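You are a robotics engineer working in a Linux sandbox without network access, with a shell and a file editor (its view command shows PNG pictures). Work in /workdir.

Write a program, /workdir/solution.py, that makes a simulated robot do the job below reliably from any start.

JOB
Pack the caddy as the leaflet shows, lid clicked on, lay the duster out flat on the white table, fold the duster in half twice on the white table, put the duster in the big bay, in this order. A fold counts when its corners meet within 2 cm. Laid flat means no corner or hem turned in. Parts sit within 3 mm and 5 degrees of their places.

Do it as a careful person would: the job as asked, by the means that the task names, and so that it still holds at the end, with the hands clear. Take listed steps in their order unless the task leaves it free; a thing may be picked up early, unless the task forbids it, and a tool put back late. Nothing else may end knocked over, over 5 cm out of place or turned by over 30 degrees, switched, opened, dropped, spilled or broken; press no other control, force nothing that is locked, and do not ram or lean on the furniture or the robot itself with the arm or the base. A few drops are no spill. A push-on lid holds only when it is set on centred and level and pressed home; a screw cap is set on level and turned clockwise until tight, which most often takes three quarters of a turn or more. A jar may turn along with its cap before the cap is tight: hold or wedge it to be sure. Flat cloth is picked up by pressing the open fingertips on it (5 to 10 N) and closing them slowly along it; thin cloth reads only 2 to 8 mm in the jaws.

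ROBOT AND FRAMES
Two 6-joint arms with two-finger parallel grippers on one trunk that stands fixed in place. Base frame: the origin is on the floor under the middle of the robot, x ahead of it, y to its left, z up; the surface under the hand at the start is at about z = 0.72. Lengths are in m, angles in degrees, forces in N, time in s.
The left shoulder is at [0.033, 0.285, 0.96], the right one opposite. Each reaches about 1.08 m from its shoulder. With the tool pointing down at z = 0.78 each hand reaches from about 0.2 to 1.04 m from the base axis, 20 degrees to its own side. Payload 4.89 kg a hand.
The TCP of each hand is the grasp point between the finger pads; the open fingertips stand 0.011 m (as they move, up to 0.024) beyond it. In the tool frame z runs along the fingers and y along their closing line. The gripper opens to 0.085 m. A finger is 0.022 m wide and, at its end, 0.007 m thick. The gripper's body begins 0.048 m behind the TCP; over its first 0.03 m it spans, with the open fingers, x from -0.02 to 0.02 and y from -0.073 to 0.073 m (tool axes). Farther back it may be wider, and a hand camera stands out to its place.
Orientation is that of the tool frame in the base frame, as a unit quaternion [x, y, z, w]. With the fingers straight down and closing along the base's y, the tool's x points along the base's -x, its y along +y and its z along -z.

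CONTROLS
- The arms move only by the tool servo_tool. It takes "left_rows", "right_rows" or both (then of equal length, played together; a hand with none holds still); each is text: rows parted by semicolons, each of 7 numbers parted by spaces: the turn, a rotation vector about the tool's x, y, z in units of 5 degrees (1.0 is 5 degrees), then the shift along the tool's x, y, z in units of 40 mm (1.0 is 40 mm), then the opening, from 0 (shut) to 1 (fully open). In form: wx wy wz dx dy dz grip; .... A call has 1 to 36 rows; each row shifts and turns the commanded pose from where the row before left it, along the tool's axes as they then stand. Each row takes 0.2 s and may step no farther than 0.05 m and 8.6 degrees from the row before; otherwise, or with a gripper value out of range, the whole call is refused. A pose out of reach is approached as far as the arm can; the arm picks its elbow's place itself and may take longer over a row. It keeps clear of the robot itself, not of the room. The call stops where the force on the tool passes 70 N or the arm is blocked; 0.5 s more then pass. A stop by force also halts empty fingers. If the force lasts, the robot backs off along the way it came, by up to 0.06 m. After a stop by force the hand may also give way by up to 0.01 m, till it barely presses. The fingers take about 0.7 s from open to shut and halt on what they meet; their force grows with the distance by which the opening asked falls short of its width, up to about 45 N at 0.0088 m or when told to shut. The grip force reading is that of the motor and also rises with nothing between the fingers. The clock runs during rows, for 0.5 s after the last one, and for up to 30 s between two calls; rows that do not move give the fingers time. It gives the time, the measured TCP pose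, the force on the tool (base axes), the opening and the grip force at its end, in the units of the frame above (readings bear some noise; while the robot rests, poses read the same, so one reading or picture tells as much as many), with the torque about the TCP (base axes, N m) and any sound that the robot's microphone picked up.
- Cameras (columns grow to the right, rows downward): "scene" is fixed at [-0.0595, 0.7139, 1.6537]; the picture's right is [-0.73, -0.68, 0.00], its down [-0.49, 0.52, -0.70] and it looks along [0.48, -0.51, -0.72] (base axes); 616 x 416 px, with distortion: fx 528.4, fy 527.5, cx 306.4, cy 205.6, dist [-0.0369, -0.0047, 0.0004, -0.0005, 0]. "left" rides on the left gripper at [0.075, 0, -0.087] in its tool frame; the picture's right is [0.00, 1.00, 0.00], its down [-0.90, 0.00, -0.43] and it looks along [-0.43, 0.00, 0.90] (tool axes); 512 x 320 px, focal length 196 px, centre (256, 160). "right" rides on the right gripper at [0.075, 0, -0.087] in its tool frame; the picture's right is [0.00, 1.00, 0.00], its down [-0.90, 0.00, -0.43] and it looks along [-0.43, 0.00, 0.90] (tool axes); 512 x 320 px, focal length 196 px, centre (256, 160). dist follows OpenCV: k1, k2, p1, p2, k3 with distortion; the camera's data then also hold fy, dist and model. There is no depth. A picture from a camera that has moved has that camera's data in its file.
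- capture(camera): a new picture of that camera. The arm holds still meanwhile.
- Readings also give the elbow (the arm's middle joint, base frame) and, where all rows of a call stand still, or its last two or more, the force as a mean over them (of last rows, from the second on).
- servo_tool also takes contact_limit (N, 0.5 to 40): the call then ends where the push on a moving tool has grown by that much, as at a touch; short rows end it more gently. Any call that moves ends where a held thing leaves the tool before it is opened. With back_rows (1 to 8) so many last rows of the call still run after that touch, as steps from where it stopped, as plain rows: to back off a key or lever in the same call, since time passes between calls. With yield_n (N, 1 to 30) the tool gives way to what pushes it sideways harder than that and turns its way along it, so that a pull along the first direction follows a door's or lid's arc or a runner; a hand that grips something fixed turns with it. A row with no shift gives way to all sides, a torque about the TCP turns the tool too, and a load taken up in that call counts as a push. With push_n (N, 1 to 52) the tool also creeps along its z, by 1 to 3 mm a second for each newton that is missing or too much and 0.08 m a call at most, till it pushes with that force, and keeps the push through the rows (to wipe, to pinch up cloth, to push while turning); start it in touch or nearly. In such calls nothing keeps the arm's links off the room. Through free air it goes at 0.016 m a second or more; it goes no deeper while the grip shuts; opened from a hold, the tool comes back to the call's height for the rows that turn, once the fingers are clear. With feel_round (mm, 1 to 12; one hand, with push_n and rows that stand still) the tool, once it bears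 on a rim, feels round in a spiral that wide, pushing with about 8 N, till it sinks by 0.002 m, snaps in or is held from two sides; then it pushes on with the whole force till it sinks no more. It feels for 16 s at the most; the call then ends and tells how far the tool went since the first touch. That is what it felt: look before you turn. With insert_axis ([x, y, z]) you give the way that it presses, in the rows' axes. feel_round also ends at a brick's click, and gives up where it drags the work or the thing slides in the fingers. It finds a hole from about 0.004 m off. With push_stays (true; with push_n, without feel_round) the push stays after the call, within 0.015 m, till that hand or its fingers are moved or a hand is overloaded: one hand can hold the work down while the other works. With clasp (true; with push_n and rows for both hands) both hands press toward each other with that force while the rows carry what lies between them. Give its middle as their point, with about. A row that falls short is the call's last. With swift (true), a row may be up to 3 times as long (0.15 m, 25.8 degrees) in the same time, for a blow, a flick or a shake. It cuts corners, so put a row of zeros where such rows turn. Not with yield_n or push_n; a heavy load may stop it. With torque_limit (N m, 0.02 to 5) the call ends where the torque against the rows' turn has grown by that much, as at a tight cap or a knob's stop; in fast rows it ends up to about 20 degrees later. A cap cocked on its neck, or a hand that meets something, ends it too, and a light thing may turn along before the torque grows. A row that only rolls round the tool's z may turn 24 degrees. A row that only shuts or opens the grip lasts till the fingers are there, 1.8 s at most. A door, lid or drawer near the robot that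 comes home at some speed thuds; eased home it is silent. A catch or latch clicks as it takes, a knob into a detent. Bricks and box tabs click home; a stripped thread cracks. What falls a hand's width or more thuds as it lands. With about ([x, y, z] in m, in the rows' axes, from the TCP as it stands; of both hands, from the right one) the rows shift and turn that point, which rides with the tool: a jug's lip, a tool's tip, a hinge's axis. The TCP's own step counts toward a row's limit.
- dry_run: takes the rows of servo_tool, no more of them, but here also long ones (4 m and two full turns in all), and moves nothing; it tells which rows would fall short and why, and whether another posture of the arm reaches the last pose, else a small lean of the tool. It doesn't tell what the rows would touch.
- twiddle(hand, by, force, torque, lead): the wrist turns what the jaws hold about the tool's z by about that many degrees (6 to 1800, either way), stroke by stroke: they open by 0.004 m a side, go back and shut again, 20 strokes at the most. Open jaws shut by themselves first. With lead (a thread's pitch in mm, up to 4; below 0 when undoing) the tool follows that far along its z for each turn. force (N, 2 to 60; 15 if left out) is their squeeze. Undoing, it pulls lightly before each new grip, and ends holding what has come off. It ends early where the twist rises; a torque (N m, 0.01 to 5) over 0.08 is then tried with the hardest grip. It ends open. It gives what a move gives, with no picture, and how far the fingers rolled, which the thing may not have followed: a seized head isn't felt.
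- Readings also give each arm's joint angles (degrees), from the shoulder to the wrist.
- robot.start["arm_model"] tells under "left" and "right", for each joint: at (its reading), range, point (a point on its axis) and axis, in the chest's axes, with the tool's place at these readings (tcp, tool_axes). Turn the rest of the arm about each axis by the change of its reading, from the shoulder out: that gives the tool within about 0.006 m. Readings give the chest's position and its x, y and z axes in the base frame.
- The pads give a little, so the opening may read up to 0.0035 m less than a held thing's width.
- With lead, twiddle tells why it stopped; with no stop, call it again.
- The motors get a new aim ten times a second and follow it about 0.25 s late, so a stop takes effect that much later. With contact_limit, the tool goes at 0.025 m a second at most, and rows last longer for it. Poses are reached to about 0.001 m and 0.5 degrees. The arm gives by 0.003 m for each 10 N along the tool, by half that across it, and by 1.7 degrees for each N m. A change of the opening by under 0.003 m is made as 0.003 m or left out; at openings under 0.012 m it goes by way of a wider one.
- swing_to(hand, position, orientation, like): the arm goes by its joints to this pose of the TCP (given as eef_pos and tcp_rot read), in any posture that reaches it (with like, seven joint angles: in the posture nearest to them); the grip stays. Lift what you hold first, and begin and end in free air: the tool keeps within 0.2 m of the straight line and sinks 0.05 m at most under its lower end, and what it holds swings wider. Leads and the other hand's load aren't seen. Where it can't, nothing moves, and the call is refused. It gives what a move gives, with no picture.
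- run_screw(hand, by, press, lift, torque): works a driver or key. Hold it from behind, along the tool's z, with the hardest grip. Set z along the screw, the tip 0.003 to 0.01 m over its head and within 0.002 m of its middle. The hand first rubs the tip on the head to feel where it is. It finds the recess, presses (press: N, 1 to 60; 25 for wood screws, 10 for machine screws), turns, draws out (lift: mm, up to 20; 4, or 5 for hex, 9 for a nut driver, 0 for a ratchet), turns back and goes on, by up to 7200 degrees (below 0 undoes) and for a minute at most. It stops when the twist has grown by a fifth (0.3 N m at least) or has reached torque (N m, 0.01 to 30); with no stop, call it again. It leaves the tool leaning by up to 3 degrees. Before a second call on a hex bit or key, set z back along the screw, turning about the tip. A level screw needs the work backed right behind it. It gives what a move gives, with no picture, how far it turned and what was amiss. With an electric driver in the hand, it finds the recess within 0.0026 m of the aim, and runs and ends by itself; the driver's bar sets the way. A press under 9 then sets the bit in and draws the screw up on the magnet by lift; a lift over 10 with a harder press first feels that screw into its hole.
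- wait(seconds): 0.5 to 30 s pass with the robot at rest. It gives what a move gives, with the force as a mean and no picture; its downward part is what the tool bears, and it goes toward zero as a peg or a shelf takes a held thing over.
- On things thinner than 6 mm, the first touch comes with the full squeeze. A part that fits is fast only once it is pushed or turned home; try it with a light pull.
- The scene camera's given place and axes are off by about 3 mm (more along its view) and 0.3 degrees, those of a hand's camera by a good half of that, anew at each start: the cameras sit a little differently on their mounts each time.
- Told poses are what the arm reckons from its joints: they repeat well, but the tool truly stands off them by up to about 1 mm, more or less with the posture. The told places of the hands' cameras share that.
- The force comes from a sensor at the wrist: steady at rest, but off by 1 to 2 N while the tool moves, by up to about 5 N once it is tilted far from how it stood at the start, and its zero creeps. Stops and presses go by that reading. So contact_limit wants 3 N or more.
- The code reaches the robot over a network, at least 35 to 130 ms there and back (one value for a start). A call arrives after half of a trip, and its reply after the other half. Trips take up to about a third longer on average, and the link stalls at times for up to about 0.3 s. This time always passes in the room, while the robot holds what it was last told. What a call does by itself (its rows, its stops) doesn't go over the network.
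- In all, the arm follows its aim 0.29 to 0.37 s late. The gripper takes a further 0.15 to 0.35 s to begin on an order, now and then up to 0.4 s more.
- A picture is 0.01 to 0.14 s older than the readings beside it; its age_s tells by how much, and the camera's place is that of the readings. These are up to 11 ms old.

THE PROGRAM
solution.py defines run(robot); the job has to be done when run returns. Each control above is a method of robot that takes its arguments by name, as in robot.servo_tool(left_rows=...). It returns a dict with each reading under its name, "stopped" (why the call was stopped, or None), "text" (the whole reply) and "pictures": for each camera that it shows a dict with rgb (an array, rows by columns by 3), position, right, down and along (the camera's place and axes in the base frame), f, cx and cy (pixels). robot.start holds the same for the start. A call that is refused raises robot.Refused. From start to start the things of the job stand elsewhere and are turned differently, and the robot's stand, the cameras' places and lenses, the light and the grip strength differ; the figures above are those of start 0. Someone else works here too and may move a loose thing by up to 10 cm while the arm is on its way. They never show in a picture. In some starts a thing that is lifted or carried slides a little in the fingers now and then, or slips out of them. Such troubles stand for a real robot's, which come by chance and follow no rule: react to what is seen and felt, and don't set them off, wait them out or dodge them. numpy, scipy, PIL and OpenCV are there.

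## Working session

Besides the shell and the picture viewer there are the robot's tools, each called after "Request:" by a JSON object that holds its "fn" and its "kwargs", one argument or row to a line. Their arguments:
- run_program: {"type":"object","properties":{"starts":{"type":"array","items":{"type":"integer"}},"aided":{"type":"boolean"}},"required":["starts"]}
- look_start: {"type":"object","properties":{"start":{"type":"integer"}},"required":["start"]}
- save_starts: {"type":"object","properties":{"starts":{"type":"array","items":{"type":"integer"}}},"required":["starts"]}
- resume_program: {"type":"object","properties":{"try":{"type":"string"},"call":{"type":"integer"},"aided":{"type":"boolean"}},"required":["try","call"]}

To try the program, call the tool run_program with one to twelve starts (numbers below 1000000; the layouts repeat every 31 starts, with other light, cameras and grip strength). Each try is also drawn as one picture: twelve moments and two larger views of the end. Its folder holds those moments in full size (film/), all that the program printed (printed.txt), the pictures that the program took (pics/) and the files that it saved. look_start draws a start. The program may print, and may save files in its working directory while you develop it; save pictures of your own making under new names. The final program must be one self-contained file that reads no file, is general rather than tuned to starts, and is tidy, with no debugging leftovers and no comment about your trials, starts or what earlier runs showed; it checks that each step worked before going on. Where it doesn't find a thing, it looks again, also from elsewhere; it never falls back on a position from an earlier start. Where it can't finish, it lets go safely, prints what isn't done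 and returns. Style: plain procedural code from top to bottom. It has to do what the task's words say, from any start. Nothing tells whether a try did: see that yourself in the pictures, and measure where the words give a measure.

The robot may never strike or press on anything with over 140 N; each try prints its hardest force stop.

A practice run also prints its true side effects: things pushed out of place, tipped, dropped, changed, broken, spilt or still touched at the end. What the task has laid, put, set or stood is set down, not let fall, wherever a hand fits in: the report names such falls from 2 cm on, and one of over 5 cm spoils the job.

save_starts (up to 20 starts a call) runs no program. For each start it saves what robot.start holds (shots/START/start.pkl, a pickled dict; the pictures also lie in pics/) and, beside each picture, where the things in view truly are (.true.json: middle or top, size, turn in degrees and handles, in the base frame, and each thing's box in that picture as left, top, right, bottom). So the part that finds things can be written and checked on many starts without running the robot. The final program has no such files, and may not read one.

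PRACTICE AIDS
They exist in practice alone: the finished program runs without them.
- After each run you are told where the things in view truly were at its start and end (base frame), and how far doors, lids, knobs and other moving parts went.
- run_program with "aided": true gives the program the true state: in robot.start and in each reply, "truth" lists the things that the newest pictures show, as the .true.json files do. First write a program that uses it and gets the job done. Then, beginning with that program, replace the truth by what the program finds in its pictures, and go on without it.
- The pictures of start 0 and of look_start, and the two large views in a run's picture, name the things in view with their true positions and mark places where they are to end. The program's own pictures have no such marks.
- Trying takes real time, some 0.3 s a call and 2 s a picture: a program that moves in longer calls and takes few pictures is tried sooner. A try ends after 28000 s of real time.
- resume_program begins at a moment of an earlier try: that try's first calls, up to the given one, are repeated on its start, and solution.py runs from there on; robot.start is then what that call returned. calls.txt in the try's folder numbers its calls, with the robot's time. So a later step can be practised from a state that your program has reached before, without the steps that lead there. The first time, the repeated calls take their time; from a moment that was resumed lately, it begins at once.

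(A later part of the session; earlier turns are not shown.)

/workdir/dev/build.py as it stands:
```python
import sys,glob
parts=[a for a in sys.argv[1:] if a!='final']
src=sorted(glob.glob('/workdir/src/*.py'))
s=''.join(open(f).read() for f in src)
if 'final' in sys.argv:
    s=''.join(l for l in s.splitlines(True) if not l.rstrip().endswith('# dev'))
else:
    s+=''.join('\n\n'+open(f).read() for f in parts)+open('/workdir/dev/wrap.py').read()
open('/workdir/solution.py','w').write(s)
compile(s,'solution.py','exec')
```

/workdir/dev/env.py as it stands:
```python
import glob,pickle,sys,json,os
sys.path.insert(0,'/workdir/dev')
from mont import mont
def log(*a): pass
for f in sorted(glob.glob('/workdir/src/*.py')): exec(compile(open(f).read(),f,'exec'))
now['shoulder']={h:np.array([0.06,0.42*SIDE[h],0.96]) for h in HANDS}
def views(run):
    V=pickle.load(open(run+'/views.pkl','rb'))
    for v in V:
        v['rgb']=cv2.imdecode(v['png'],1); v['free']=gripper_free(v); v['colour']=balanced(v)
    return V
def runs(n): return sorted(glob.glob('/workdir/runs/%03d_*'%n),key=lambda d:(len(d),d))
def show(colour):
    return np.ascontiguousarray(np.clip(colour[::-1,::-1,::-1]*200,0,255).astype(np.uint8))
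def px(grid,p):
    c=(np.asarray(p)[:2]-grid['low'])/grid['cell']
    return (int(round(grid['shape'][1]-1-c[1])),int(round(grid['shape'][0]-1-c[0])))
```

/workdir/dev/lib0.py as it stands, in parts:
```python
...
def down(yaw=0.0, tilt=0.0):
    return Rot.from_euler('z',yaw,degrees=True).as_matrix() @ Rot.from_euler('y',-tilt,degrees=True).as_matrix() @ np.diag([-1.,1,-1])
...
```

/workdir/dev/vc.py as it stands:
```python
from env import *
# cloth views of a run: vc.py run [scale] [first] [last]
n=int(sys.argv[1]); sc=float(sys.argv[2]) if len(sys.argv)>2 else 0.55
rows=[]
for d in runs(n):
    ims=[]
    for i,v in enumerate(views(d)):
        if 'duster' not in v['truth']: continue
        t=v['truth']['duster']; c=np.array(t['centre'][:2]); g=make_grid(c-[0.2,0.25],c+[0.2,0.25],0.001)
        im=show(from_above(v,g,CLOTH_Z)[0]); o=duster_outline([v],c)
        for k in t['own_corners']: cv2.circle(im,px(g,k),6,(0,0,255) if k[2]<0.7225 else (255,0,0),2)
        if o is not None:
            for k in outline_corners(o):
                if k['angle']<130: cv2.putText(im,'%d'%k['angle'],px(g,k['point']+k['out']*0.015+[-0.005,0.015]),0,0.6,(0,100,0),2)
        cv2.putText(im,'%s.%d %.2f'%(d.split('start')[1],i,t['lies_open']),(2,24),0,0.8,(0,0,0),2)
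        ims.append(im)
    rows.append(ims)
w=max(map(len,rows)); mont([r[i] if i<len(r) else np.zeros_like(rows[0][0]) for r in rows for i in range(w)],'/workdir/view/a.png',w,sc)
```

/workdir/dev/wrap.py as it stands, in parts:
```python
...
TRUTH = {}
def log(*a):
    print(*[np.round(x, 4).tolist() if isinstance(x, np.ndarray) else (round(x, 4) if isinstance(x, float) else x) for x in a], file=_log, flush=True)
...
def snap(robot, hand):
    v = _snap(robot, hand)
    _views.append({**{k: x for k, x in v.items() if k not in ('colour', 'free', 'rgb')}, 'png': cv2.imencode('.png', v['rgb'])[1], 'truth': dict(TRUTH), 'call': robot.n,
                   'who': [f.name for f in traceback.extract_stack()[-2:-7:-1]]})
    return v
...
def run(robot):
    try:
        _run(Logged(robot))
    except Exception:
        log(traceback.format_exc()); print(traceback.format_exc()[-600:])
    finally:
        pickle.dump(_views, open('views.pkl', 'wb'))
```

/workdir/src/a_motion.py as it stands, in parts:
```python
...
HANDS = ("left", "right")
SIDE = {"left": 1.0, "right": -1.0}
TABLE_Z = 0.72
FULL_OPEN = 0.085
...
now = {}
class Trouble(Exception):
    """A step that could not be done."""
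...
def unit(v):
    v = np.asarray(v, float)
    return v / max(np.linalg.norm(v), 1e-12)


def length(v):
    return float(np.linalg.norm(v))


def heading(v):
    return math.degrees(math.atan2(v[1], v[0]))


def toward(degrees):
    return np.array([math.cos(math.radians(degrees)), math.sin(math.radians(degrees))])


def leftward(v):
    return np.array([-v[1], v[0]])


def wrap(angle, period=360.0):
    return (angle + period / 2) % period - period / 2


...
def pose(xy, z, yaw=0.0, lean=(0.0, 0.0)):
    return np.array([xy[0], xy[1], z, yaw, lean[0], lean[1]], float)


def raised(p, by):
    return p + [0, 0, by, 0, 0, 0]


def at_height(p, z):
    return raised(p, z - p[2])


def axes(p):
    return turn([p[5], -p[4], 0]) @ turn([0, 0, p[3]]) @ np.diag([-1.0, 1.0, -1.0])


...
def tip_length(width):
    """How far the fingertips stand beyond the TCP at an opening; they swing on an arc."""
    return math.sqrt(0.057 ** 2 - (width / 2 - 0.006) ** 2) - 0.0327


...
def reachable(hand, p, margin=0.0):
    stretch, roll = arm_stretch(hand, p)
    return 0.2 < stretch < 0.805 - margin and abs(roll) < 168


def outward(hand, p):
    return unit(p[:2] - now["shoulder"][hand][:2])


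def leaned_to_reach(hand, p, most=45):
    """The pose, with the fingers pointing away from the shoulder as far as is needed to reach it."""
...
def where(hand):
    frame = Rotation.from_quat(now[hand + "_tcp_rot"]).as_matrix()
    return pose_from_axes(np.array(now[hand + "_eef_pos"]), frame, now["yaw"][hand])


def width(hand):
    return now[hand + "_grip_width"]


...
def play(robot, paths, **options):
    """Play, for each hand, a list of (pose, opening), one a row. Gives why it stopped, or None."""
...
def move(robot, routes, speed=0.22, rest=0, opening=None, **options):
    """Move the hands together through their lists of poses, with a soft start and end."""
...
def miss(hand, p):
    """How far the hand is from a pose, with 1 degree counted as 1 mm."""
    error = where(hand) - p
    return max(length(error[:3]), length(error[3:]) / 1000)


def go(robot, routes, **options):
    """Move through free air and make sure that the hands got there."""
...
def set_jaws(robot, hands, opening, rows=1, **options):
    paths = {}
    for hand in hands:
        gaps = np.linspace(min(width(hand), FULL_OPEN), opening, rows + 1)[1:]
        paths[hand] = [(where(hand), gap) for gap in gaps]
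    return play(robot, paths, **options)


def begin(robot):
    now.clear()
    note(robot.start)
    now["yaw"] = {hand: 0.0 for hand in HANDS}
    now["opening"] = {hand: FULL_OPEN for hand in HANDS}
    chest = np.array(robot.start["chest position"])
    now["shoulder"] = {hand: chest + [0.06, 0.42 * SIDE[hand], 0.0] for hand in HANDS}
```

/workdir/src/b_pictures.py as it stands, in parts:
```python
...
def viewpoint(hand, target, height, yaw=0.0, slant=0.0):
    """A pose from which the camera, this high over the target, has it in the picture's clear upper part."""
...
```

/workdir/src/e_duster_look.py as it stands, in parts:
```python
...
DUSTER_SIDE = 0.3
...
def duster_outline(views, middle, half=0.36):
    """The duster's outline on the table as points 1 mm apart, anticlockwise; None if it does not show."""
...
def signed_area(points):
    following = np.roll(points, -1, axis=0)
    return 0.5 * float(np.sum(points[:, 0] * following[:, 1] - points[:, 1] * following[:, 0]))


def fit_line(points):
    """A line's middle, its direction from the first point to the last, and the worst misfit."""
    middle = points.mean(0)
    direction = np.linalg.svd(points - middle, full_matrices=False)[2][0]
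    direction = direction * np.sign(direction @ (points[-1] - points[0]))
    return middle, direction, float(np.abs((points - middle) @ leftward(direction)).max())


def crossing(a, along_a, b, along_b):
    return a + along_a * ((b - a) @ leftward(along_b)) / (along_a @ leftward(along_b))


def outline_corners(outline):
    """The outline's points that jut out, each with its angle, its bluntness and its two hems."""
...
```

View /workdir/view/a.png

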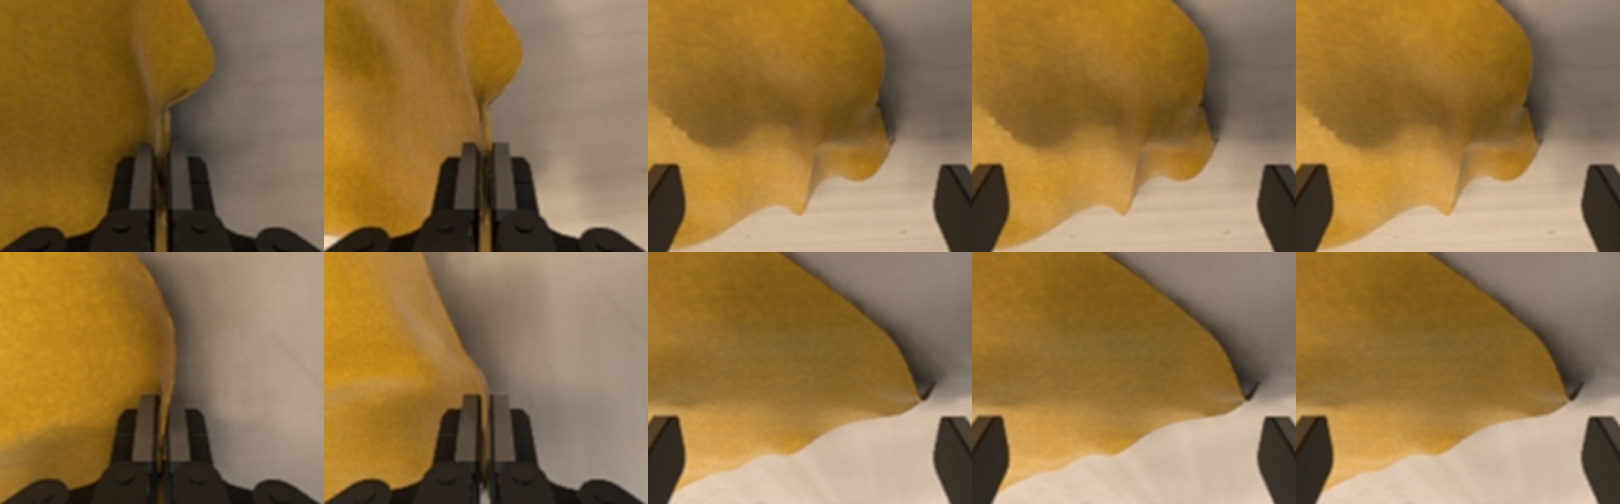

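```bash
cd /workdir
cat >> src/e_duster_look.py <<'E'


def fit_sheet(outline):
    """The four-sided figure that the outline follows, and how far the cloth falls short of it."""
    box = cv2.boxPoints(cv2.minAreaRect(outline.astype(np.float32))).astype(float)
    corners = box if signed_area(box) > 0 else box[::-1]
    for band in (0.03, 0.012, 0.006):
        lines = []
        for a, b in zip(corners, np.roll(corners, -1, axis=0)):
            along, across = (outline - a) @ unit(b - a) / length(b - a), (outline - a) @ leftward(unit(b - a))
            near = (along > 0.1) & (along < 0.9) & (np.abs(across) < band)
            lines.append(fit_line(outline[near][np.argsort(along[near])])[:2] if near.sum() > 30 else (a, unit(b - a)))
        fitted = np.array([crossing(*lines[i - 1], *lines[i]) for i in range(4)])
        if np.abs(fitted - corners).max() < 0.04:
            corners = fitted
    following = np.roll(corners, -1, axis=0)
    hems = [a + np.linspace(0.15, 0.85, 30)[:, None] * (b - a) for a, b in zip(corners, following)]
    return {"corners": corners, "middle": corners.mean(0), "sides": np.linalg.norm(following - corners, axis=1),
            "area": signed_area(outline), "outline": outline,
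            "corner gaps": np.array([np.linalg.norm(outline - c, axis=1).min() for c in corners]),
            "hem gaps": np.array([np.linalg.norm(outline[:, None] - hem, axis=2).min(0).max() for hem in hems])}
E
cat > src/f_duster.py <<'E'


# ---------------------------------------------------------------- handling cloth
# A grip is where to pinch: {"at": the middle of the jaws, "out": the way they close, "gap": their opening}.

def tips_pose(xy, z, yaw, lean, gap):
    """The pose that puts the lowest edge of the fingertips at height z over xy."""
    p = pose(xy, z, yaw, lean)
    frame = axes(p)
    p[:3] -= frame[:, 2] * tip_length(gap)
    return raised(p, 0.011 * abs(frame[2, 0]) + (gap / 2 + 0.007) * abs(frame[2, 1]))


def tips(hand):
    p = where(hand)
    return p[:3] + axes(p)[:, 2] * tip_length(width(hand))


def press_pose(hand, xy, z, yaw, gap, lean=(0.0, 0.0)):
    """A pose with both fingertips level over xy, leaning only as far as reach asks; None if there is none."""
    way = toward(yaw) * math.copysign(1.0, toward(yaw) @ outward(hand, np.asarray(xy)))
    for extra in range(0, 26, 5):
        p = tips_pose(xy, z, yaw, np.array(lean) + way * extra, gap)
        if reachable(hand, p):
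            return p
    return None


def shifted(p, by):
    return p + [by[0], by[1], 0, 0, 0, 0]


def spun(v, degrees):
    return toward(degrees) * v[0] + leftward(toward(degrees)) * v[1]


def rest_pose(hand):
    return pose([0.45, 0.45 * SIDE[hand] - (0.12 if hand == "right" else 0.0)], 1.08)


def plan_carry(grips, goal, across, apart=0.0):
    """Poses to take the grips, one a hand, and turn them till the line from the right one to the left one
    heads `across`, with their middle at `goal`. Gives None where the arms cannot do that."""
    line = grips["left"]["at"] - grips["right"]["at"]
    spin = wrap(across - heading(line))
    if not -25 < heading(line) % 360 - 360 * (heading(line) < -90 and False) < 400 or abs(wrap(heading(line) - 90)) > 112:
        return None
    plan = {"spin": spin, "cost": abs(spin) / 90}
    for hand, grip in grips.items():
        lean = -SIDE[hand] * unit(line) * apart
        end = goal + SIDE[hand] * toward(across) * length(line) / 2
        options = []
        for yaw in wrap(heading(grip["out"]) - 90, 180) + np.array([-180, 0, 180]):
            start = press_pose(hand, grip["at"], TABLE_Z + 0.007, yaw, grip["gap"], lean)
            finish = press_pose(hand, end, TABLE_Z + 0.005, yaw + spin, 0.0, spun(lean, spin))
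            facing = -SIDE[hand] * toward(yaw) @ unit(line) < -0.3 and length(line) < 0.2
            if start is not None and finish is not None and not facing:
                options.append((max(abs(yaw), abs(yaw + spin)) / 180 + length(start[4:] - lean) / 15, start))
        if not options:
            return None
        cost, plan[hand] = min(options, key=lambda option: option[0])
        plan["cost"] += cost
    return plan


def hover(robot, poses, gaps):
    """Bring the hands over their poses, open as far as their grips want."""
    now["opening"].update(gaps)
    routes = {hand: [at_height(p, max(0.88, where(hand)[2] - 0.15)), raised(p, 0.07)] for hand, p in poses.items()}
    for hand in HANDS:
        if hand not in poses and miss(hand, rest_pose(hand)) > 0.02:
            routes[hand] = [at_height(where(hand), max(1.0, where(hand)[2])), rest_pose(hand)]
    go(robot, routes)


def pinch(robot, hand, p, gap):
    """Press the open fingertips on the cloth and close them slowly. Tells whether cloth is between them."""
    go(robot, {hand: p}, opening=gap, speed=0.15)
    closing = [(p, gap * (1 - k / PINCH_ROWS)) for k in range(1, PINCH_ROWS + 1)]
    play(robot, {hand: [(p, gap)] * 4 + closing}, push_n=PINCH_PUSH)
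    move(robot, {hand: raised(where(hand), 0.006)}, rest=1)
    log("PINCH", hand, gap, PINCH_ROWS, PINCH_PUSH, width(hand))  # dev
    return width(hand) > 0.001


def spread(robot, hand, out, gap):
    """Undo a pinch: press the fingertips down and open them, the outer one smoothing the cloth outward."""
    p = where(hand)
    opening = [(shifted(p, out * gap / 2 * k / 4), gap * k / 4) for k in range(1, 5)]
    play(robot, {hand: [(p, 0.0)] * 3 + opening}, push_n=SPREAD_PUSH)
    move(robot, {hand: raised(where(hand), 0.03)})


def let_go(robot, hands, way, gap=0.04):
    """Open the jaws just over the table, the leading finger moving on along `way`, and rise."""
    paths = {}
    for hand in hands:
        p = where(hand)
        paths[hand] = [(shifted(p, way * gap / 2 * k / 3), gap * k / 3) for k in range(1, 4)]
        paths[hand] += [(raised(paths[hand][-1][0], rise), gap) for rise in (0.0, 0.01, 0.03, 0.06)]
    play(robot, paths)


def carry_pose(hand, xy, z, yaw, lean):
    return leaned_to_reach(hand, tips_pose(xy, z, yaw, lean, 0.0))


def lay_by_two(robot, goal, across, way, hang, span, apart=0.0, stretch=False):
    """Lift what the two hands hold till it hangs, then draw it down onto the table along `way`, to `goal`."""
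    line = (tips("left") - tips("right"))[:2]
    middle = (tips("left") + tips("right"))[:2] / 2
    yaws = {hand: where(hand)[3] - heading(line) for hand in HANDS}

    def both(centre, z, angle, distance, placing=False):
        poses = {}
        for hand in HANDS:
            side = SIDE[hand] * toward(angle)
            spot = (centre + side * distance / 2, z, yaws[hand] + angle)
            poses[hand] = press_pose(hand, *spot, 0.0, -side * apart) if placing else None
            if poses[hand] is None:
                poses[hand] = carry_pose(hand, *spot, -side * apart)
        return poses

    def through(stations, **options):
        go(robot, {hand: [station[hand] for station in stations] for hand in HANDS}, **options)

    top, start = TABLE_Z + hang + 0.02, goal - way * (hang + 0.06)
    first, spin = heading(line), wrap(across - heading(line))
    slack = min(length(line), span) - 0.004
    through([both(middle, TABLE_Z + hang * 0.8, first, slack)]
            + [both(middle + (start - middle) * k, top, first + spin * k, slack) for k in (0.34, 0.67, 1.0)], speed=0.18)
    across = first + spin
    if stretch:
        move(robot, both(start, top, across, span - 0.012), rest=1)
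        move(robot, both(start, top, across, span + 0.04), contact_limit=3)
        span = length((tips("left") - tips("right"))[:2]) - 0.004
        log("SPAN", span)  # dev
    if min(width(hand) for hand in HANDS) < 0.0005:
        raise Trouble("the duster slipped")
    through([both(start, top, across, span), both(goal - way * 0.035, TABLE_Z + 0.014, across, span, True),
             both(goal, TABLE_Z + 0.006, across, span, True)], speed=0.14)


def corner_grip(corner, gap):
    return {"at": corner["point"] - corner["out"] * (CORNER_INSET + gap / 2), "out": corner["out"], "gap": gap}


def take_grips(robot, plan, grips):
    hover(robot, {hand: plan[hand] for hand in grips}, {hand: grip["gap"] for hand, grip in grips.items()})
    for hand, grip in grips.items():
        if not pinch(robot, hand, plan[hand], grip["gap"]):
            raise Trouble("the pinch caught nothing")


def drop_everything(robot):
    """Put down whatever cloth is held, where it hangs, and lift the hands."""
    holding = [hand for hand in HANDS if 0.0005 < width(hand) and now["opening"][hand] < 0.001]
    if holding:
        move(robot, {hand: raised(where(hand), min(0.0, TABLE_Z + 0.02 - tips(hand)[2])) for hand in holding}, speed=0.15)
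    set_jaws(robot, HANDS, 0.05, 2)
    move(robot, {hand: at_height(where(hand), max(0.86, where(hand)[2])) for hand in HANDS})


# ---------------------------------------------------------------- laying the duster out

def look_at_duster(robot):
    middle = now["duster"]
    for height in (0.46, 0.46, 0.58):
        look = viewpoint("right", middle, height)
        routes = {"left": rest_pose("left"), "right": look}
        go(robot, {hand: [at_height(where(hand), max(where(hand)[2], 0.92)), p] for hand, p in routes.items()},
           opening=FULL_OPEN, rest=1)
        outline = duster_outline([snap(robot, "right")], middle, 0.4)
        if outline is not None:
            found = (outline.min(0) + outline.max(0)) / 2
            now["duster"] = found
            if abs(found[0] - middle[0]) + np.ptp(outline[:, 0]) / 2 < 0.5 * height:
                return outline
            middle = found
    if outline is None:
        raise Trouble("the duster is not to be seen")
    return outline


def corner_doubt(corner):
    """Near 0 for a clean corner of the duster; larger where it looks more like the end of a fold."""
    return abs(corner["angle"] - 90) / 20 + corner["blunt"] / 0.004 + corner["crooked"] / 0.002


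def hem_pairs(outline, corners):
    """Pairs of corners that look like the two ends of one hem, each with its doubt."""
    pairs = []
    for a in corners:
        for b in corners:
            steps = (b["index"] - a["index"]) % len(outline)
            chord = b["point"] - a["point"]
            if not (0.245 < length(chord) < 0.32 and steps < 400):
                continue
            walk = np.roll(outline, -a["index"], axis=0)
            inward = leftward(unit(chord))
            bulge = (walk[:steps] - a["point"]) @ inward
            squareness = [abs(wrap(heading(leg) - heading(inward))) for leg in
                          (fit_line(walk[-70:-15][::-1])[1], fit_line(walk[steps + 15:steps + 70])[1])]
            doubt = (abs(length(chord) - 0.295) / 0.015 + max(0.0, -bulge.min() - 0.004) / 0.008 + max(0.0, bulge.max() - 0.004) / 0.02
                     + sum(max(0.0, angle - 4) for angle in squareness) / 12 + (corner_doubt(a) + corner_doubt(b)) / 4)
            ends = [dict(a, out=unit(-unit(chord) - inward)), dict(b, out=unit(unit(chord) - inward))]
            pairs.append((doubt, ends, -inward))
    return sorted(pairs, key=lambda pair: pair[0])


def plan_lay(grips, normal, hang, lead):
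    """The cheaper way to hold two grips and draw the cloth down with `normal` leading, onto the work spot."""
    plans = []
    for left, right in (grips, grips[::-1]):
        held = {"left": left, "right": right}
        way = np.array([math.copysign(1.0, -leftward(left["at"] - right["at"]) @ normal), 0.0])
        goal = now["spot"] + way * lead - [0.0, max(0.0, length(left["at"] - right["at"]) - 0.26) / 2]
        plan = plan_carry(held, goal, 90.0)
        if plan:
            plans.append(dict(plan, grips=held, way=way, goal=goal, hang=hang))
    return min(plans, key=lambda plan: plan["cost"]) if plans else None


def lay_as_planned(robot, plan, span, stretch):
    take_grips(robot, plan, plan["grips"])
    now["duster"] = now["spot"]
    lay_by_two(robot, plan["goal"], 90.0, plan["way"], plan["hang"], span, stretch=stretch)
    for hand, grip in plan["grips"].items():
        spread(robot, hand, spun(grip["out"], plan["spin"]), grip["gap"] + SPREAD_MORE)


def drag_out(robot, grip):
    """Lift the duster by one corner till it hangs, and draw it out along the table."""
    way = np.array([0.0, -1.0])
    goal = now["spot"] + [0.03, -0.23]
    spin = wrap(heading(way) - heading(grip["out"]))
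    options = []
    for yaw in wrap(heading(grip["out"]) - 90, 180) + np.array([-180, 0, 180]):
        start = press_pose("right", grip["at"], TABLE_Z + 0.008, yaw, grip["gap"])
        if start is not None:
            options.append((abs(yaw), start, 180.0 * round(wrap(yaw + spin) / 180)))
    if not options:
        raise Trouble("the duster is out of reach")
    _, start, yaw = min(options, key=lambda option: option[0])
    yaw = math.copysign(150.0, start[3]) if yaw else 0.0
    take_grips(robot, {"right": start}, {"right": grip})
    now["duster"] = goal - way * 0.17
    top = carry_pose("right", goal - way * 0.45, TABLE_Z + 0.41, yaw, (0, 0))
    go(robot, {"right": [at_height(where("right"), 0.98), top]})
    go(robot, {"right": [carry_pose("right", goal - way * 0.04, TABLE_Z + 0.016, yaw, (0, 0)),
                         carry_pose("right", goal, TABLE_Z + 0.006, yaw, (0, 0))]}, speed=0.16)
    spread(robot, "right", toward(yaw + 90) * math.copysign(1.0, toward(yaw + 90) @ way), grip["gap"] + SPREAD_MORE)


def plan_skew_lay(outline, corners, gap):
    """For a duster drawn out along a diagonal: hold one end, and a hem a little way from the other end."""
    if len(corners) < 2:
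        return None
    ends = max(((a, b) for a in corners for b in corners), key=lambda pair: length(pair[0]["point"] - pair[1]["point"]))
    if length(ends[0]["point"] - ends[1]["point"]) < 0.35:
        return None
    plans = []
    for held, far in (ends, ends[::-1]):
        for side, way in enumerate((1, -1)):
            reach = int(1000 * np.clip(far["hems"][side] - 0.015, 0.05, 0.09))
            middle, along, _ = fit_line(outline[(far["index"] + way * np.arange(reach - 12, reach + 12)) % len(outline)])
            out = -way * leftward(along)
            grips = [corner_grip(held, gap), corner_grip({"point": middle, "out": out}, gap)]
            normal = leftward(unit(grips[0]["at"] - grips[1]["at"]))
            plan = plan_lay(grips, normal * math.copysign(1.0, normal @ out), 0.22, 0.11)
            if plan:
                plans.append((plan["cost"] / 4 + corner_doubt(far) - reach / 20, plan))
    return min(plans, key=lambda plan: plan[0])[1] if plans else None


def is_flat(sheet):
    return (np.abs(sheet["sides"] - DUSTER_SIDE).max() < 0.013 and sheet["corner gaps"].max() < 0.012
            and sheet["hem gaps"].max() < 0.008)


def lay_out_flat(robot):
    last, gap = None, PINCH_GAP
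    for _ in range(7):
        outline = look_at_duster(robot)
        sheet = fit_sheet(outline)
        log("SHEET", sheet["area"], sheet["sides"], sheet["corner gaps"], sheet["hem gaps"])  # dev
        if is_flat(sheet):
            return sheet
        corners = outline_corners(outline)
        try:
            plans = [(doubt, plan_lay([corner_grip(end, gap) for end in ends], normal, 0.27, 0.11))
                     for doubt, ends, normal in hem_pairs(outline, corners) if doubt < 4]
            plans = [(doubt + plan["cost"] / 3, plan) for doubt, plan in plans if plan]
            skew = plan_skew_lay(outline, corners, gap) if last == "drag" else None
            log("CHOICE", [round(p[0], 1) for p in hem_pairs(outline, corners)], [round(p[0], 1) for p in plans], bool(skew))  # dev
            if plans:
                last = "lay"
                span = DUSTER_SIDE - 1.41 * (CORNER_INSET + gap)
                lay_as_planned(robot, min(plans, key=lambda plan: plan[0])[1], span, True)
            elif skew:
                last = "skew"
                lay_as_planned(robot, skew, length(skew["grips"]["left"]["at"] - skew["grips"]["right"]["at"]), False)
            else:
                last = "drag"
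                middle = outline.mean(0)
                corner = min(corners, key=lambda c: corner_doubt(c) - length(c["point"] - middle) / 0.05)
                drag_out(robot, corner_grip(corner, gap + 0.006))
            gap = PINCH_GAP
        except Trouble as trouble:
            log("TROUBLE", trouble)  # dev
            drop_everything(robot)
            last, gap = None, min(gap + 0.01, 0.06)
    raise Trouble("the duster would not lie flat")


# ---------------------------------------------------------------- folding

def fold_in_half(robot, sheet, across, way, gap, apart):
    """Pinch both ends of the middle line, lift till the halves hang together, and draw them down."""
    corners = sheet["corners"]
    middles = (corners + np.roll(corners, -1, axis=0)) / 2
    plans = []
    for i in range(4):
        if sheet["sides"][i] < sheet["sides"].max() - 0.05:
            continue
        line = unit(middles[i] - middles[i - 2])
        grips = {"left": {"at": middles[i] - line * 0.016, "out": leftward(line), "gap": gap},
                 "right": {"at": middles[i - 2] + line * 0.016, "out": leftward(line), "gap": gap}}
        goal = now["spot"] + way * 0.07
        plan = plan_carry(grips, goal, across, apart)
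        if plan:
            plans.append(dict(plan, grips=grips, goal=goal))
    if not plans:
        raise Trouble("the duster's middle line is out of reach")
    plan = min(plans, key=lambda plan: plan["cost"])
    take_grips(robot, plan, plan["grips"])
    snap(robot, "left"); snap(robot, "right")  # dev
    span = length(plan["grips"]["left"]["at"] - plan["grips"]["right"]["at"])
    now["duster"] = now["spot"]
    lay_by_two(robot, plan["goal"], across, way, DUSTER_SIDE / 2 - gap / 2, span, apart)
    let_go(robot, HANDS, way)
E
sed -i 's/    if not -25 < heading(line) % 360 - 360 \* (heading(line) < -90 and False) < 400 or abs/    if abs/' src/f_duster.py
cat > dev/x4.py <<'E'
def meet(tag):
    K = np.array(TRUTH['duster']['own_corners'])
    log('MEET', tag, sorted(round(length(K[i] - K[j]) * 1000) for i in range(4) for j in range(i)), TRUTH['duster']['lies_open'], TRUTH['duster']['top_z'])
def site_from_truth():
    T = np.array(TRUTH['white table']['top']); near = T[0] - 0.304
    yl = min([TRUTH[n]['centre'][1] for n in ('little wax tin', 'cork block', 'red wax lid', 'brush holder') if n in TRUTH]) - 0.06
    now['spot'] = np.array([max(near + 0.19, 0.56), yl - 0.15]); now['duster'] = np.array(TRUTH['duster']['centre'][:2])
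def run(robot):
    global PINCH_ROWS, PINCH_PUSH, PINCH_GAP, SPREAD_PUSH, SPREAD_MORE, CORNER_INSET
    begin(robot)
    seed = int(robot.start['pictures']['scene']['rgb'].astype(int).sum()); rng = np.random.default_rng(seed)
    PINCH_ROWS = int(rng.choice([4, 8])); PINCH_PUSH = 8; PINCH_GAP = float(rng.choice([0.034, 0.044])); SPREAD_PUSH = 4; SPREAD_MORE = 0.012; CORNER_INSET = 0.009
    log('PARAMS', PINCH_ROWS, PINCH_GAP)
    site_from_truth()
    sheet = lay_out_flat(robot); meet('flat')
    fold_in_half(robot, sheet, 165.0, toward(75), 0.05, 0.0)
    sheet = fit_sheet(look_at_duster(robot)); meet('fold1'); log("SHEET", sheet["area"], sheet["sides"], sheet["corner gaps"], sheet["hem gaps"])
    fold_in_half(robot, sheet, 90.0, toward(180), 0.06, 14.0)
    sheet = fit_sheet(look_at_duster(robot)); meet('fold2'); log("SHEET", sheet["area"], sheet["sides"], sheet["corner gaps"], sheet["hem gaps"])
E
sed -i "s/print(traceback.format_exc()\[-600:\])/print(traceback.format_exc().splitlines()[-1][:200])/" dev/wrap.py
sed -i "s/if 'duster' not in v\['truth'\]: continue/if 'duster' not in v['truth'] or v['position'][2]<1.0: continue/" dev/vc.py
python3 dev/build.py dev/x4.py
```

```text
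(no output)
```

Request:
{"fn": "run_program", "kwargs": {
  "starts": [1,2,9,13,14,19,24,25],
  "aided": true
}}

```text
start 1: the program ran to its end; ended at 213 s after 81 calls; force stops 0; side effects: none; picture: runs/010_start1/film.png
truly, at the start (base frame, m): little wax tin middle [0.442, 0.018, 0.736], turned 42.0 degrees; cork block middle [0.64, -0.016, 0.735], turned 15.0 degrees; dark filler stick middle [0.754, 0.097, 0.755], turned -88.0 degrees; wax brush middle [0.704, 0.095, 0.767], turned -88.0 degrees; red wax lid middle [0.556, 0.032, 0.725], turned -164.0 degrees; duster middle [0.57, -0.231, 0.751], its own corners [[0.625, -0.23, 0.721], [0.617, -0.347, 0.721], [0.642, -0.243, 0.735], [0.513, -0.122, 0.721]], 17% lying open; white table top [0.667, -0.01, 0.72], turned -90.0 degrees; big bay top [0.594, 0.26, 0.725], turned -90.0 degrees; caddy leaflet middle [0.848, 0.356, 0.853], turned -86.0 degrees; polishing caddy middle [0.558, 0.26, 0.734], turned -90.0 degrees; brush holder middle [0.729, 0.096, 0.73], turned -88.0 degrees
truly, at the end (base frame, m): little wax tin middle [0.416, 0.003, 0.745], turned 53.0 degrees; cork block middle [0.64, -0.016, 0.735], turned 15.0 degrees; dark filler stick middle [0.754, 0.097, 0.755], turned -88.0 degrees; wax brush middle [0.704, 0.095, 0.767], turned -88.0 degrees; red wax lid middle [0.556, 0.032, 0.725], turned -164.0 degrees; duster middle [0.571, -0.326, 0.731], its own corners [[0.598, -0.53, 0.721], [0.629, -0.263, 0.728], [0.498, -0.126, 0.723], [0.664, -0.261, 0.734]], 35% lying open; white table top [0.667, -0.01, 0.72], turned -90.0 degrees; big bay top [0.594, 0.26, 0.725], turned -90.0 degrees; upright divider middle [0.603, -0.825, 0.768], turned -90.0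 degrees; polishing caddy middle [0.558, 0.26, 0.734], turned -90.0 degrees
<run_path>.Trouble: the duster would not lie flat

start 2: the program ran to its end; ended at 261 s after 96 calls; force stops 0; side effects: none; picture: runs/010_start2/film.png
truly, at the start (base frame, m): little wax tin middle [0.422, 0.07, 0.736], turned -107.0 degrees; cork block middle [0.63, 0.014, 0.735], turned -127.0 degrees; dark filler stick middle [0.692, 0.105, 0.755], turned -95.0 degrees; wax brush middle [0.642, 0.109, 0.767], turned -95.0 degrees; red wax lid middle [0.546, 0.09, 0.725], turned -95.0 degrees; duster middle [0.549, -0.238, 0.745], its own corners [[0.614, -0.241, 0.722], [0.565, -0.352, 0.721], [0.602, -0.243, 0.773], [0.505, -0.115, 0.721]], 21% lying open; white table top [0.667, -0.01, 0.72], turned -90.0 degrees; big bay top [0.594, 0.26, 0.725], turned -90.0 degrees; polishing caddy middle [0.558, 0.26, 0.734], turned -90.0 degrees; caddy leaflet middle [0.868, 0.345, 0.853], turned -87.0 degrees; brush holder middle [0.667, 0.107, 0.73], turned -95.0 degrees
truly, at the end (base frame, m): little wax tin middle [0.422, 0.07, 0.736], turned -107.0 degrees; cork block middle [0.621, 0.004, 0.735], turned -111.0 degrees; dark filler stick middle [0.692, 0.105, 0.755], turned -95.0 degrees; wax brush middle [0.642, 0.109, 0.767], turned -95.0 degrees; red wax lid middle [0.546, 0.09, 0.725], turned -95.0 degrees; duster middle [0.571, -0.187, 0.722], its own corners [[0.726, -0.347, 0.725], [0.419, -0.344, 0.723], [0.411, -0.025, 0.733], [0.71, -0.037, 0.721]], 95% lying open; white table top [0.667, -0.01, 0.72], turned -90.0 degrees; big bay top [0.594, 0.26, 0.725], turned -90.0 degrees; brush holder middle [0.667, 0.107, 0.73], turned -95.0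 degrees; polishing caddy middle [0.558, 0.26, 0.734], turned -90.0 degrees; caddy leaflet middle [0.868, 0.345, 0.853], turned -87.0 degrees
<run_path>.Trouble: the duster would not lie flat

start 9: the program ran to its end; ended at 232 s after 83 calls; force stops 0; side effects: none; picture: runs/010_start9/film.png
truly, at the start (base frame, m): little wax tin middle [0.486, 0.102, 0.736], turned -165.0 degrees; cork block middle [0.57, 0.108, 0.735], turned -82.0 degrees; dark filler stick middle [0.724, 0.11, 0.755], turned -72.0 degrees; wax brush middle [0.676, 0.094, 0.767], turned -72.0 degrees; red wax lid middle [0.455, -0.005, 0.725], turned 49.0 degrees; duster middle [0.515, -0.21, 0.745], its own corners [[0.58, -0.203, 0.721], [0.567, -0.315, 0.721], [0.559, -0.193, 0.783], [0.431, -0.117, 0.721]], 23% lying open; white table top [0.667, -0.01, 0.72], turned -90.0 degrees; big bay top [0.594, 0.26, 0.725], turned -90.0 degrees; polishing caddy middle [0.558, 0.26, 0.734], turned -90.0 degrees; brush holder middle [0.7, 0.102, 0.73], turned -72.0 degrees; caddy leaflet middle [0.873, 0.328, 0.853], turned -89.0 degrees
truly, at the end (base frame, m): little wax tin middle [0.486, 0.102, 0.736], turned -165.0 degrees; cork block middle [0.57, 0.108, 0.735], turned -82.0 degrees; dark filler stick middle [0.724, 0.11, 0.755], turned -72.0 degrees; wax brush middle [0.676, 0.094, 0.767], turned -72.0 degrees; red wax lid middle [0.455, 0.001, 0.725], turned 49.0 degrees; duster middle [0.634, -0.232, 0.724], its own corners [[0.512, -0.148, 0.724], [0.653, -0.405, 0.721], [0.494, -0.296, 0.721], [0.663, -0.039, 0.731]], 49% lying open; white table top [0.667, -0.01, 0.72], turned -90.0 degrees; big bay top [0.594, 0.26, 0.725], turned -90.0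 degrees; brush holder middle [0.7, 0.102, 0.73], turned -72.0 degrees; polishing caddy middle [0.558, 0.26, 0.734], turned -90.0 degrees; caddy leaflet middle [0.873, 0.328, 0.853], turned -89.0 degrees; upright divider middle [0.603, -0.825, 0.768], turned -90.0 degrees
<run_path>.Trouble: the duster would not lie flat

start 13: the program ran to its end; ended at 230 s after 78 calls; force stops 0; side effects: none; picture: runs/010_start13/film.png
truly, at the start (base frame, m): little wax tin middle [0.407, -0.058, 0.736], turned 60.0 degrees; cork block middle [0.551, 0.048, 0.735], turned 82.0 degrees; dark filler stick middle [0.673, 0.044, 0.755], turned -82.0 degrees; wax brush middle [0.623, 0.037, 0.767], turned -82.0 degrees; red wax lid middle [0.59, -0.051, 0.725], turned 153.0 degrees; duster middle [0.461, -0.231, 0.744], its own corners [[0.506, -0.261, 0.721], [0.442, -0.334, 0.721], [0.481, -0.208, 0.774], [0.446, -0.104, 0.721]], 24% lying open; white table top [0.617, -0.06, 0.72], turned -90.0 degrees; big bay top [0.544, 0.21, 0.725], turned -90.0 degrees; polishing caddy middle [0.508, 0.21, 0.734], turned -90.0 degrees; brush holder middle [0.648, 0.041, 0.73], turned -82.0 degrees; caddy leaflet middle [0.804, 0.307, 0.853], turned -91.0 degrees
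truly, at the end (base frame, m): little wax tin middle [0.407, -0.058, 0.736], turned 60.0 degrees; cork block middle [0.551, 0.048, 0.735], turned 82.0 degrees; dark filler stick middle [0.673, 0.044, 0.755], turned -82.0 degrees; wax brush middle [0.623, 0.037, 0.767], turned -82.0 degrees; red wax lid middle [0.59, -0.051, 0.725], turned 153.0 degrees; duster middle [0.579, -0.348, 0.733], its own corners [[0.591, -0.519, 0.723], [0.627, -0.298, 0.721], [0.487, -0.379, 0.725], [0.555, -0.344, 0.721]], 26% lying open; white table top [0.617, -0.06, 0.72], turned -90.0 degrees; big bay top [0.544, 0.21, 0.725], turned -90.0 degrees; polishing caddy middle [0.508, 0.21, 0.734], turned -90.0 degrees
<run_path>.Trouble: the duster would not lie flat

start 14: the program ran to its end; ended at 263 s after 86 calls; force stops 0; side effects: none; picture: runs/010_start14/film.png
truly, at the start (base frame, m): little wax tin middle [0.694, -0.043, 0.736], turned -42.0 degrees; cork block middle [0.544, -0.032, 0.735], turned 42.0 degrees; dark filler stick middle [0.7, 0.061, 0.755], turned -82.0 degrees; wax brush middle [0.65, 0.054, 0.767], turned -82.0 degrees; red wax lid middle [0.842, -0.044, 0.725], turned -130.0 degrees; duster middle [0.57, -0.211, 0.742], its own corners [[0.603, -0.23, 0.725], [0.583, -0.303, 0.721], [0.613, -0.204, 0.735], [0.578, -0.151, 0.723]], 15% lying open; white table top [0.717, -0.06, 0.72], turned -90.0 degrees; big bay top [0.644, 0.21, 0.725], turned -90.0 degrees; polishing caddy middle [0.608, 0.21, 0.734], turned -90.0 degrees; brush holder middle [0.675, 0.058, 0.73], turned -82.0 degrees; caddy leaflet middle [0.913, 0.255, 0.853], turned -92.0 degrees
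truly, at the end (base frame, m): little wax tin middle [0.677, -0.037, 0.736], turned -25.0 degrees; cork block middle [0.544, -0.032, 0.735], turned 42.0 degrees; dark filler stick middle [0.7, 0.061, 0.755], turned -82.0 degrees; wax brush middle [0.65, 0.054, 0.767], turned -82.0 degrees; red wax lid middle [0.842, -0.044, 0.725], turned -130.0 degrees; duster middle [0.611, -0.448, 0.733], its own corners [[0.507, -0.469, 0.721], [0.73, -0.498, 0.721], [0.601, -0.443, 0.721], [0.522, -0.33, 0.721]], 29% lying open; white table top [0.717, -0.06, 0.72], turned -90.0 degrees; big bay top [0.644, 0.21, 0.725], turned -90.0 degrees; brush holder middle [0.675, 0.058, 0.73], turned -82.0 degrees; polishing caddy middle [0.608, 0.21, 0.734], turned -90.0 degrees; caddy leaflet middle [0.913, 0.255, 0.853], turned -92.0 degrees
<run_path>.Trouble: the duster would not lie flat

start 19: the program ran to its end; ended at 234 s after 80 calls; force stops 0; side effects: none; picture: runs/010_start19/film.png
truly, at the start (base frame, m): little wax tin middle [0.623, 0.124, 0.736], turned 171.0 degrees; cork block middle [0.896, 0.04, 0.735], turned -17.0 degrees; dark filler stick middle [0.906, 0.144, 0.755], turned -92.0 degrees; wax brush middle [0.856, 0.146, 0.767], turned -92.0 degrees; red wax lid middle [0.731, 0.062, 0.725], turned -29.0 degrees; duster middle [0.85, -0.116, 0.74], its own corners [[0.896, -0.117, 0.726], [0.871, -0.215, 0.721], [0.824, -0.099, 0.746], [0.765, -0.018, 0.721]], 23% lying open; white table top [0.867, 0.04, 0.72], turned -90.0 degrees; big bay top [0.794, 0.31, 0.725], turned -90.0 degrees; polishing caddy middle [0.758, 0.31, 0.734], turned -90.0 degrees; brush holder middle [0.881, 0.145, 0.73], turned -92.0 degrees
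truly, at the end (base frame, m): little wax tin middle [0.623, 0.124, 0.736], turned 171.0 degrees; cork block middle [0.896, 0.04, 0.735], turned -17.0 degrees; dark filler stick middle [0.906, 0.144, 0.755], turned -92.0 degrees; wax brush middle [0.856, 0.146, 0.767], turned -92.0 degrees; red wax lid middle [0.731, 0.062, 0.725], turned -29.0 degrees; duster middle [0.789, -0.267, 0.73], its own corners [[0.778, -0.276, 0.728], [0.794, -0.329, 0.756], [0.733, -0.112, 0.741], [0.861, -0.134, 0.721]], 34% lying open; white table top [0.867, 0.04, 0.72], turned -90.0 degrees; big bay top [0.794, 0.31, 0.725], turned -90.0 degrees; upright divider middle [0.803, -0.775, 0.768], turned -90.0 degrees; corner cap middle [0.638, -0.775, 0.739], turned -90.0 degrees; upright divider middle [0.803, -0.825, 0.768], turned -90.0 degrees; short divider middle [0.748, -0.875, 0.768], turned 0.0 degrees
<run_path>.Trouble: the duster would not lie flat

start 24: the program ran to its end; ended at 191 s after 71 calls; force stops 0; side effects: none; picture: runs/010_start24/film.png
truly, at the start (base frame, m): little wax tin middle [0.568, 0.054, 0.736], turned -95.0 degrees; cork block middle [0.707, 0.043, 0.735], turned -112.0 degrees; dark filler stick middle [0.839, -0.007, 0.755], turned -61.0 degrees; wax brush middle [0.795, -0.031, 0.767], turned -61.0 degrees; red wax lid middle [0.578, -0.02, 0.725], turned 2.0 degrees; duster middle [0.71, -0.283, 0.748], its own corners [[0.767, -0.275, 0.724], [0.752, -0.372, 0.721], [0.733, -0.254, 0.776], [0.647, -0.235, 0.725]], 17% lying open; white table top [0.817, -0.06, 0.72], turned -90.0 degrees; big bay top [0.744, 0.21, 0.725], turned -90.0 degrees; polishing caddy middle [0.708, 0.21, 0.734], turned -90.0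 degrees; brush holder middle [0.817, -0.019, 0.73], turned -61.0 degrees
truly, at the end (base frame, m): little wax tin middle [0.568, 0.054, 0.736], turned -95.0 degrees; cork block middle [0.707, 0.043, 0.735], turned -112.0 degrees; dark filler stick middle [0.839, -0.007, 0.755], turned -61.0 degrees; wax brush middle [0.795, -0.031, 0.767], turned -61.0 degrees; red wax lid middle [0.578, -0.02, 0.725], turned 2.0 degrees; duster middle [0.748, -0.343, 0.726], its own corners [[0.829, -0.155, 0.721], [0.789, -0.324, 0.729], [0.789, -0.455, 0.74], [0.716, -0.219, 0.73]], 42% lying open; big bay top [0.744, 0.21, 0.725], turned -90.0 degrees; upright divider middle [0.753, -0.875, 0.768], turned -90.0 degrees; upright divider middle [0.753, -0.925, 0.768], turned -90.0 degrees
<run_path>.Trouble: the duster would not lie flat

start 25: the program ran to its end; ended at 260 s after 93 calls; force stops 0; side effects: none; picture: runs/010_start25/film.png
truly, at the start (base frame, m): little wax tin middle [0.516, 0.16, 0.736], turned 73.0 degrees; cork block middle [0.437, 0.172, 0.735], turned -123.0 degrees; dark filler stick middle [0.751, 0.16, 0.755], turned -83.0 degrees; wax brush middle [0.701, 0.154, 0.767], turned -83.0 degrees; red wax lid middle [0.41, 0.036, 0.725], turned -102.0 degrees; duster middle [0.605, -0.066, 0.743], its own corners [[0.656, -0.092, 0.724], [0.611, -0.17, 0.721], [0.669, -0.082, 0.721], [0.636, 0.031, 0.721]], 20% lying open; white table top [0.667, 0.09, 0.72], turned -90.0 degrees; big bay top [0.594, 0.36, 0.725], turned -90.0 degrees; polishing caddy middle [0.558, 0.36, 0.734], turned -90.0 degrees; caddy leaflet middle [0.869, 0.422, 0.853], turned -90.0 degrees; brush holder middle [0.726, 0.157, 0.73],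 turned -83.0 degrees
truly, at the end (base frame, m): little wax tin middle [0.516, 0.16, 0.736], turned 73.0 degrees; cork block middle [0.437, 0.172, 0.735], turned -123.0 degrees; dark filler stick middle [0.751, 0.16, 0.755], turned -83.0 degrees; wax brush middle [0.701, 0.154, 0.767], turned -83.0 degrees; red wax lid middle [0.41, 0.036, 0.725], turned -102.0 degrees; duster middle [0.5, -0.213, 0.726], its own corners [[0.465, -0.002, 0.743], [0.557, -0.195, 0.721], [0.499, -0.378, 0.721], [0.615, -0.24, 0.721]], 44% lying open; white table top [0.667, 0.09, 0.72], turned -90.0 degrees; big bay top [0.594, 0.36, 0.725], turned -90.0 degrees; corner cap middle [0.438, -0.725, 0.739], turned -90.0 degrees; brush holder middle [0.726, 0.157, 0.73], turned -83.0 degrees; upright divider middle [0.603, -0.725, 0.768], turned -90.0 degrees; corner cap middle [0.438, -0.767, 0.739], turned -90.0 degrees; polishing caddy middle [0.558, 0.36, 0.734], turned -90.0 degrees; upright divider middle [0.603, -0.775, 0.768], turned -90.0 degrees; short divider middle [0.548, -0.825, 0.768], turned 0.0 degrees
<run_path>.Trouble: the duster would not lie flat
```

```bash
cd /workdir/dev; python3 vc.py 10 0.45; for d in $(ls -dv ../runs/010*); do echo "== ${d##*_}" $(grep -E "^(PARAMS|PINCH|SPAN|TROUBLE|MEET|CHOICE)" $d/log.txt | sed -E 's/PINCH (l|r)[a-z]* ([0-9.]+) [0-9]+ [0-9]+ /\1:/; s/CHOICE/|/; s/0\.00/./g' | cut -c1-70); done
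```

```text
== start1 PARAMS 4 0.044 | [] [] False r:.28 | [np.float64(6.3), np.float64(12.9)] [] False r:.21 | [np.float64(6.3), np.float64(7.7), np.float64(10.0), np.float64(11.9 l:.37 r:.21 | [np.float64(7.8), np.float64(16.7)] [] False r:0.0 TROUBLE the pinch caught nothing | [np.float64(17.4)] [] False r:.97 | [np.float64(10.8), np.float64(12.6)] [] True l:.39 r:.28 | [np.float64(6.8), np.float64(7.6), np.float64(8.3), np.float64(12.1) r:.32
== start2 PARAMS 4 0.034 | [] [] False r:.29 | [np.float64(7.2), np.float64(7.6), np.float64(12.0), np.float64(14.8 l:.19 r:.19 | [np.float64(1.4), np.float64(3.0), np.float64(6.2), np.float64(12.0) l:0.0344 r:.08 TROUBLE the pinch caught nothing | [np.float64(3.0), np.float64(5.2), np.float64(17.8)] [np.float64(3.5 l:.19 r:.19 SPAN 0.2605 | [np.float64(3.1), np.float64(3.2), np.float64(3.3), np.float64(4.3)] l:.19 r:0.0 TROUBLE the pinch caught nothing | [np.float64(2.3), np.float64(2.6), np.float64(4.4), np.float64(4.4)] l:.19 r:.24 SPAN 0.2602 | [np.float64(2.5), np.float64(3.1), np.float64(4.1), np.float64(4.3)] l:.19 r:0.0 TROUBLE the pinch caught nothing
== start9 PARAMS 8 0.044 | [np.float64(14.9), np.float64(19.7), np.float64(21.7), np.float64(23 r:.23 | [np.float64(14.2), np.float64(14.5), np.float64(20.8)] [] True l:.2 r:.23 | [np.float64(3.0), np.float64(7.2), np.float64(10.7), np.float64(10.9 l:0.0 TROUBLE the pinch caught nothing | [np.float64(5.3), np.float64(6.6), np.float64(9.5), np.float64(10.5) r:.2 | [np.float64(11.6), np.float64(14.0)] [] True l:.23 r:.2 | [np.float64(9.3), np.float64(9.8), np.float64(11.5), np.float64(11.8 r:.23 | [np.float64(6.8)] [] True l:.2 r:.23
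== start13 PARAMS 4 0.034 | [] [] False r:.24 | [np.float64(13.4), np.float64(14.8), np.float64(20.8), np.float64(22 l:.2 r:.28 | [np.float64(9.4), np.float64(12.3), np.float64(12.4), np.float64(17. r:.2 | [np.float64(5.1), np.float64(7.9)] [] True l:0.0 TROUBLE the pinch caught nothing | [np.float64(4.9), np.float64(7.0)] [] False r:.28 | [np.float64(14.0)] [] True l:.2 r:.2 | [np.float64(4.8), np.float64(8.7), np.float64(10.9), np.float64(12.3 r:.12
== start14 PARAMS 4 0.044 | [] [] False r:.32 | [np.float64(6.2), np.float64(7.8), np.float64(11.3), np.float64(12.4 r:.4 | [np.float64(8.0), np.float64(8.5), np.float64(15.9), np.float64(21.1 l:.24 r:.24 | [np.float64(8.4), np.float64(8.8), np.float64(11.4), np.float64(15.0 r:.24 | [np.float64(5.1), np.float64(11.7), np.float64(13.8)] [] True l:.24 r:.29 | [np.float64(7.5), np.float64(7.9)] [] False r:0.032 | [np.float64(12.3), np.float64(13.1), np.float64(15.8), np.float64(17 l:0.0336 r:.24
== start19 PARAMS 8 0.044 | [] [] False r:.2 | [np.float64(5.3), np.float64(14.8)] [] True l:.23 r:.95 | [np.float64(4.6), np.float64(6.1)] [] False r:.2 | [np.float64(7.2), np.float64(11.5)] [] True l:.4 r:.2 | [np.float64(8.5), np.float64(12.7)] [] False r:0.0101 | [np.float64(4.4), np.float64(5.4), np.float64(6.4), np.float64(7.7), r:.72 | [np.float64(11.2), np.float64(12.0), np.float64(13.6), np.float64(20 r:.23
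== start24 PARAMS 4 0.034 | [] [] False r:.23 | [np.float64(11.2), np.float64(13.6), np.float64(13.9), np.float64(22 l:.16 r:.29 | [np.float64(4.6), np.float64(5.6), np.float64(9.6), np.float64(14.5) r:.07 TROUBLE the pinch caught nothing | [np.float64(5.1), np.float64(7.3), np.float64(13.9)] [] False r:0.0 TROUBLE the pinch caught nothing | [np.float64(6.9)] [] False r:.36 | [np.float64(10.2), np.float64(17.8)] [] True l:0.0 TROUBLE the pinch caught nothing | [np.float64(11.4), np.float64(15.4), np.float64(18.6), np.float64(19 r:.4
== start25 PARAMS 4 0.034 | [] [] False r:.12 | [np.float64(8.8), np.float64(10.7), np.float64(12.8), np.float64(13. l:.2 r:.2 | [np.float64(3.3), np.float64(4.1), np.float64(8.0), np.float64(8.8), l:.41 r:.2 SPAN 0.2647 | [np.float64(4.8), np.float64(6.1), np.float64(7.0), np.float64(10.5) r:.2 | [np.float64(16.2), np.float64(16.8)] [] True l:.15 r:.12 | [np.float64(8.3), np.float64(11.3), np.float64(11.7)] [] False r:.27 | [np.float64(8.3), np.float64(11.0), np.float64(17.8), np.float64(21. l:.2 r:.24
```

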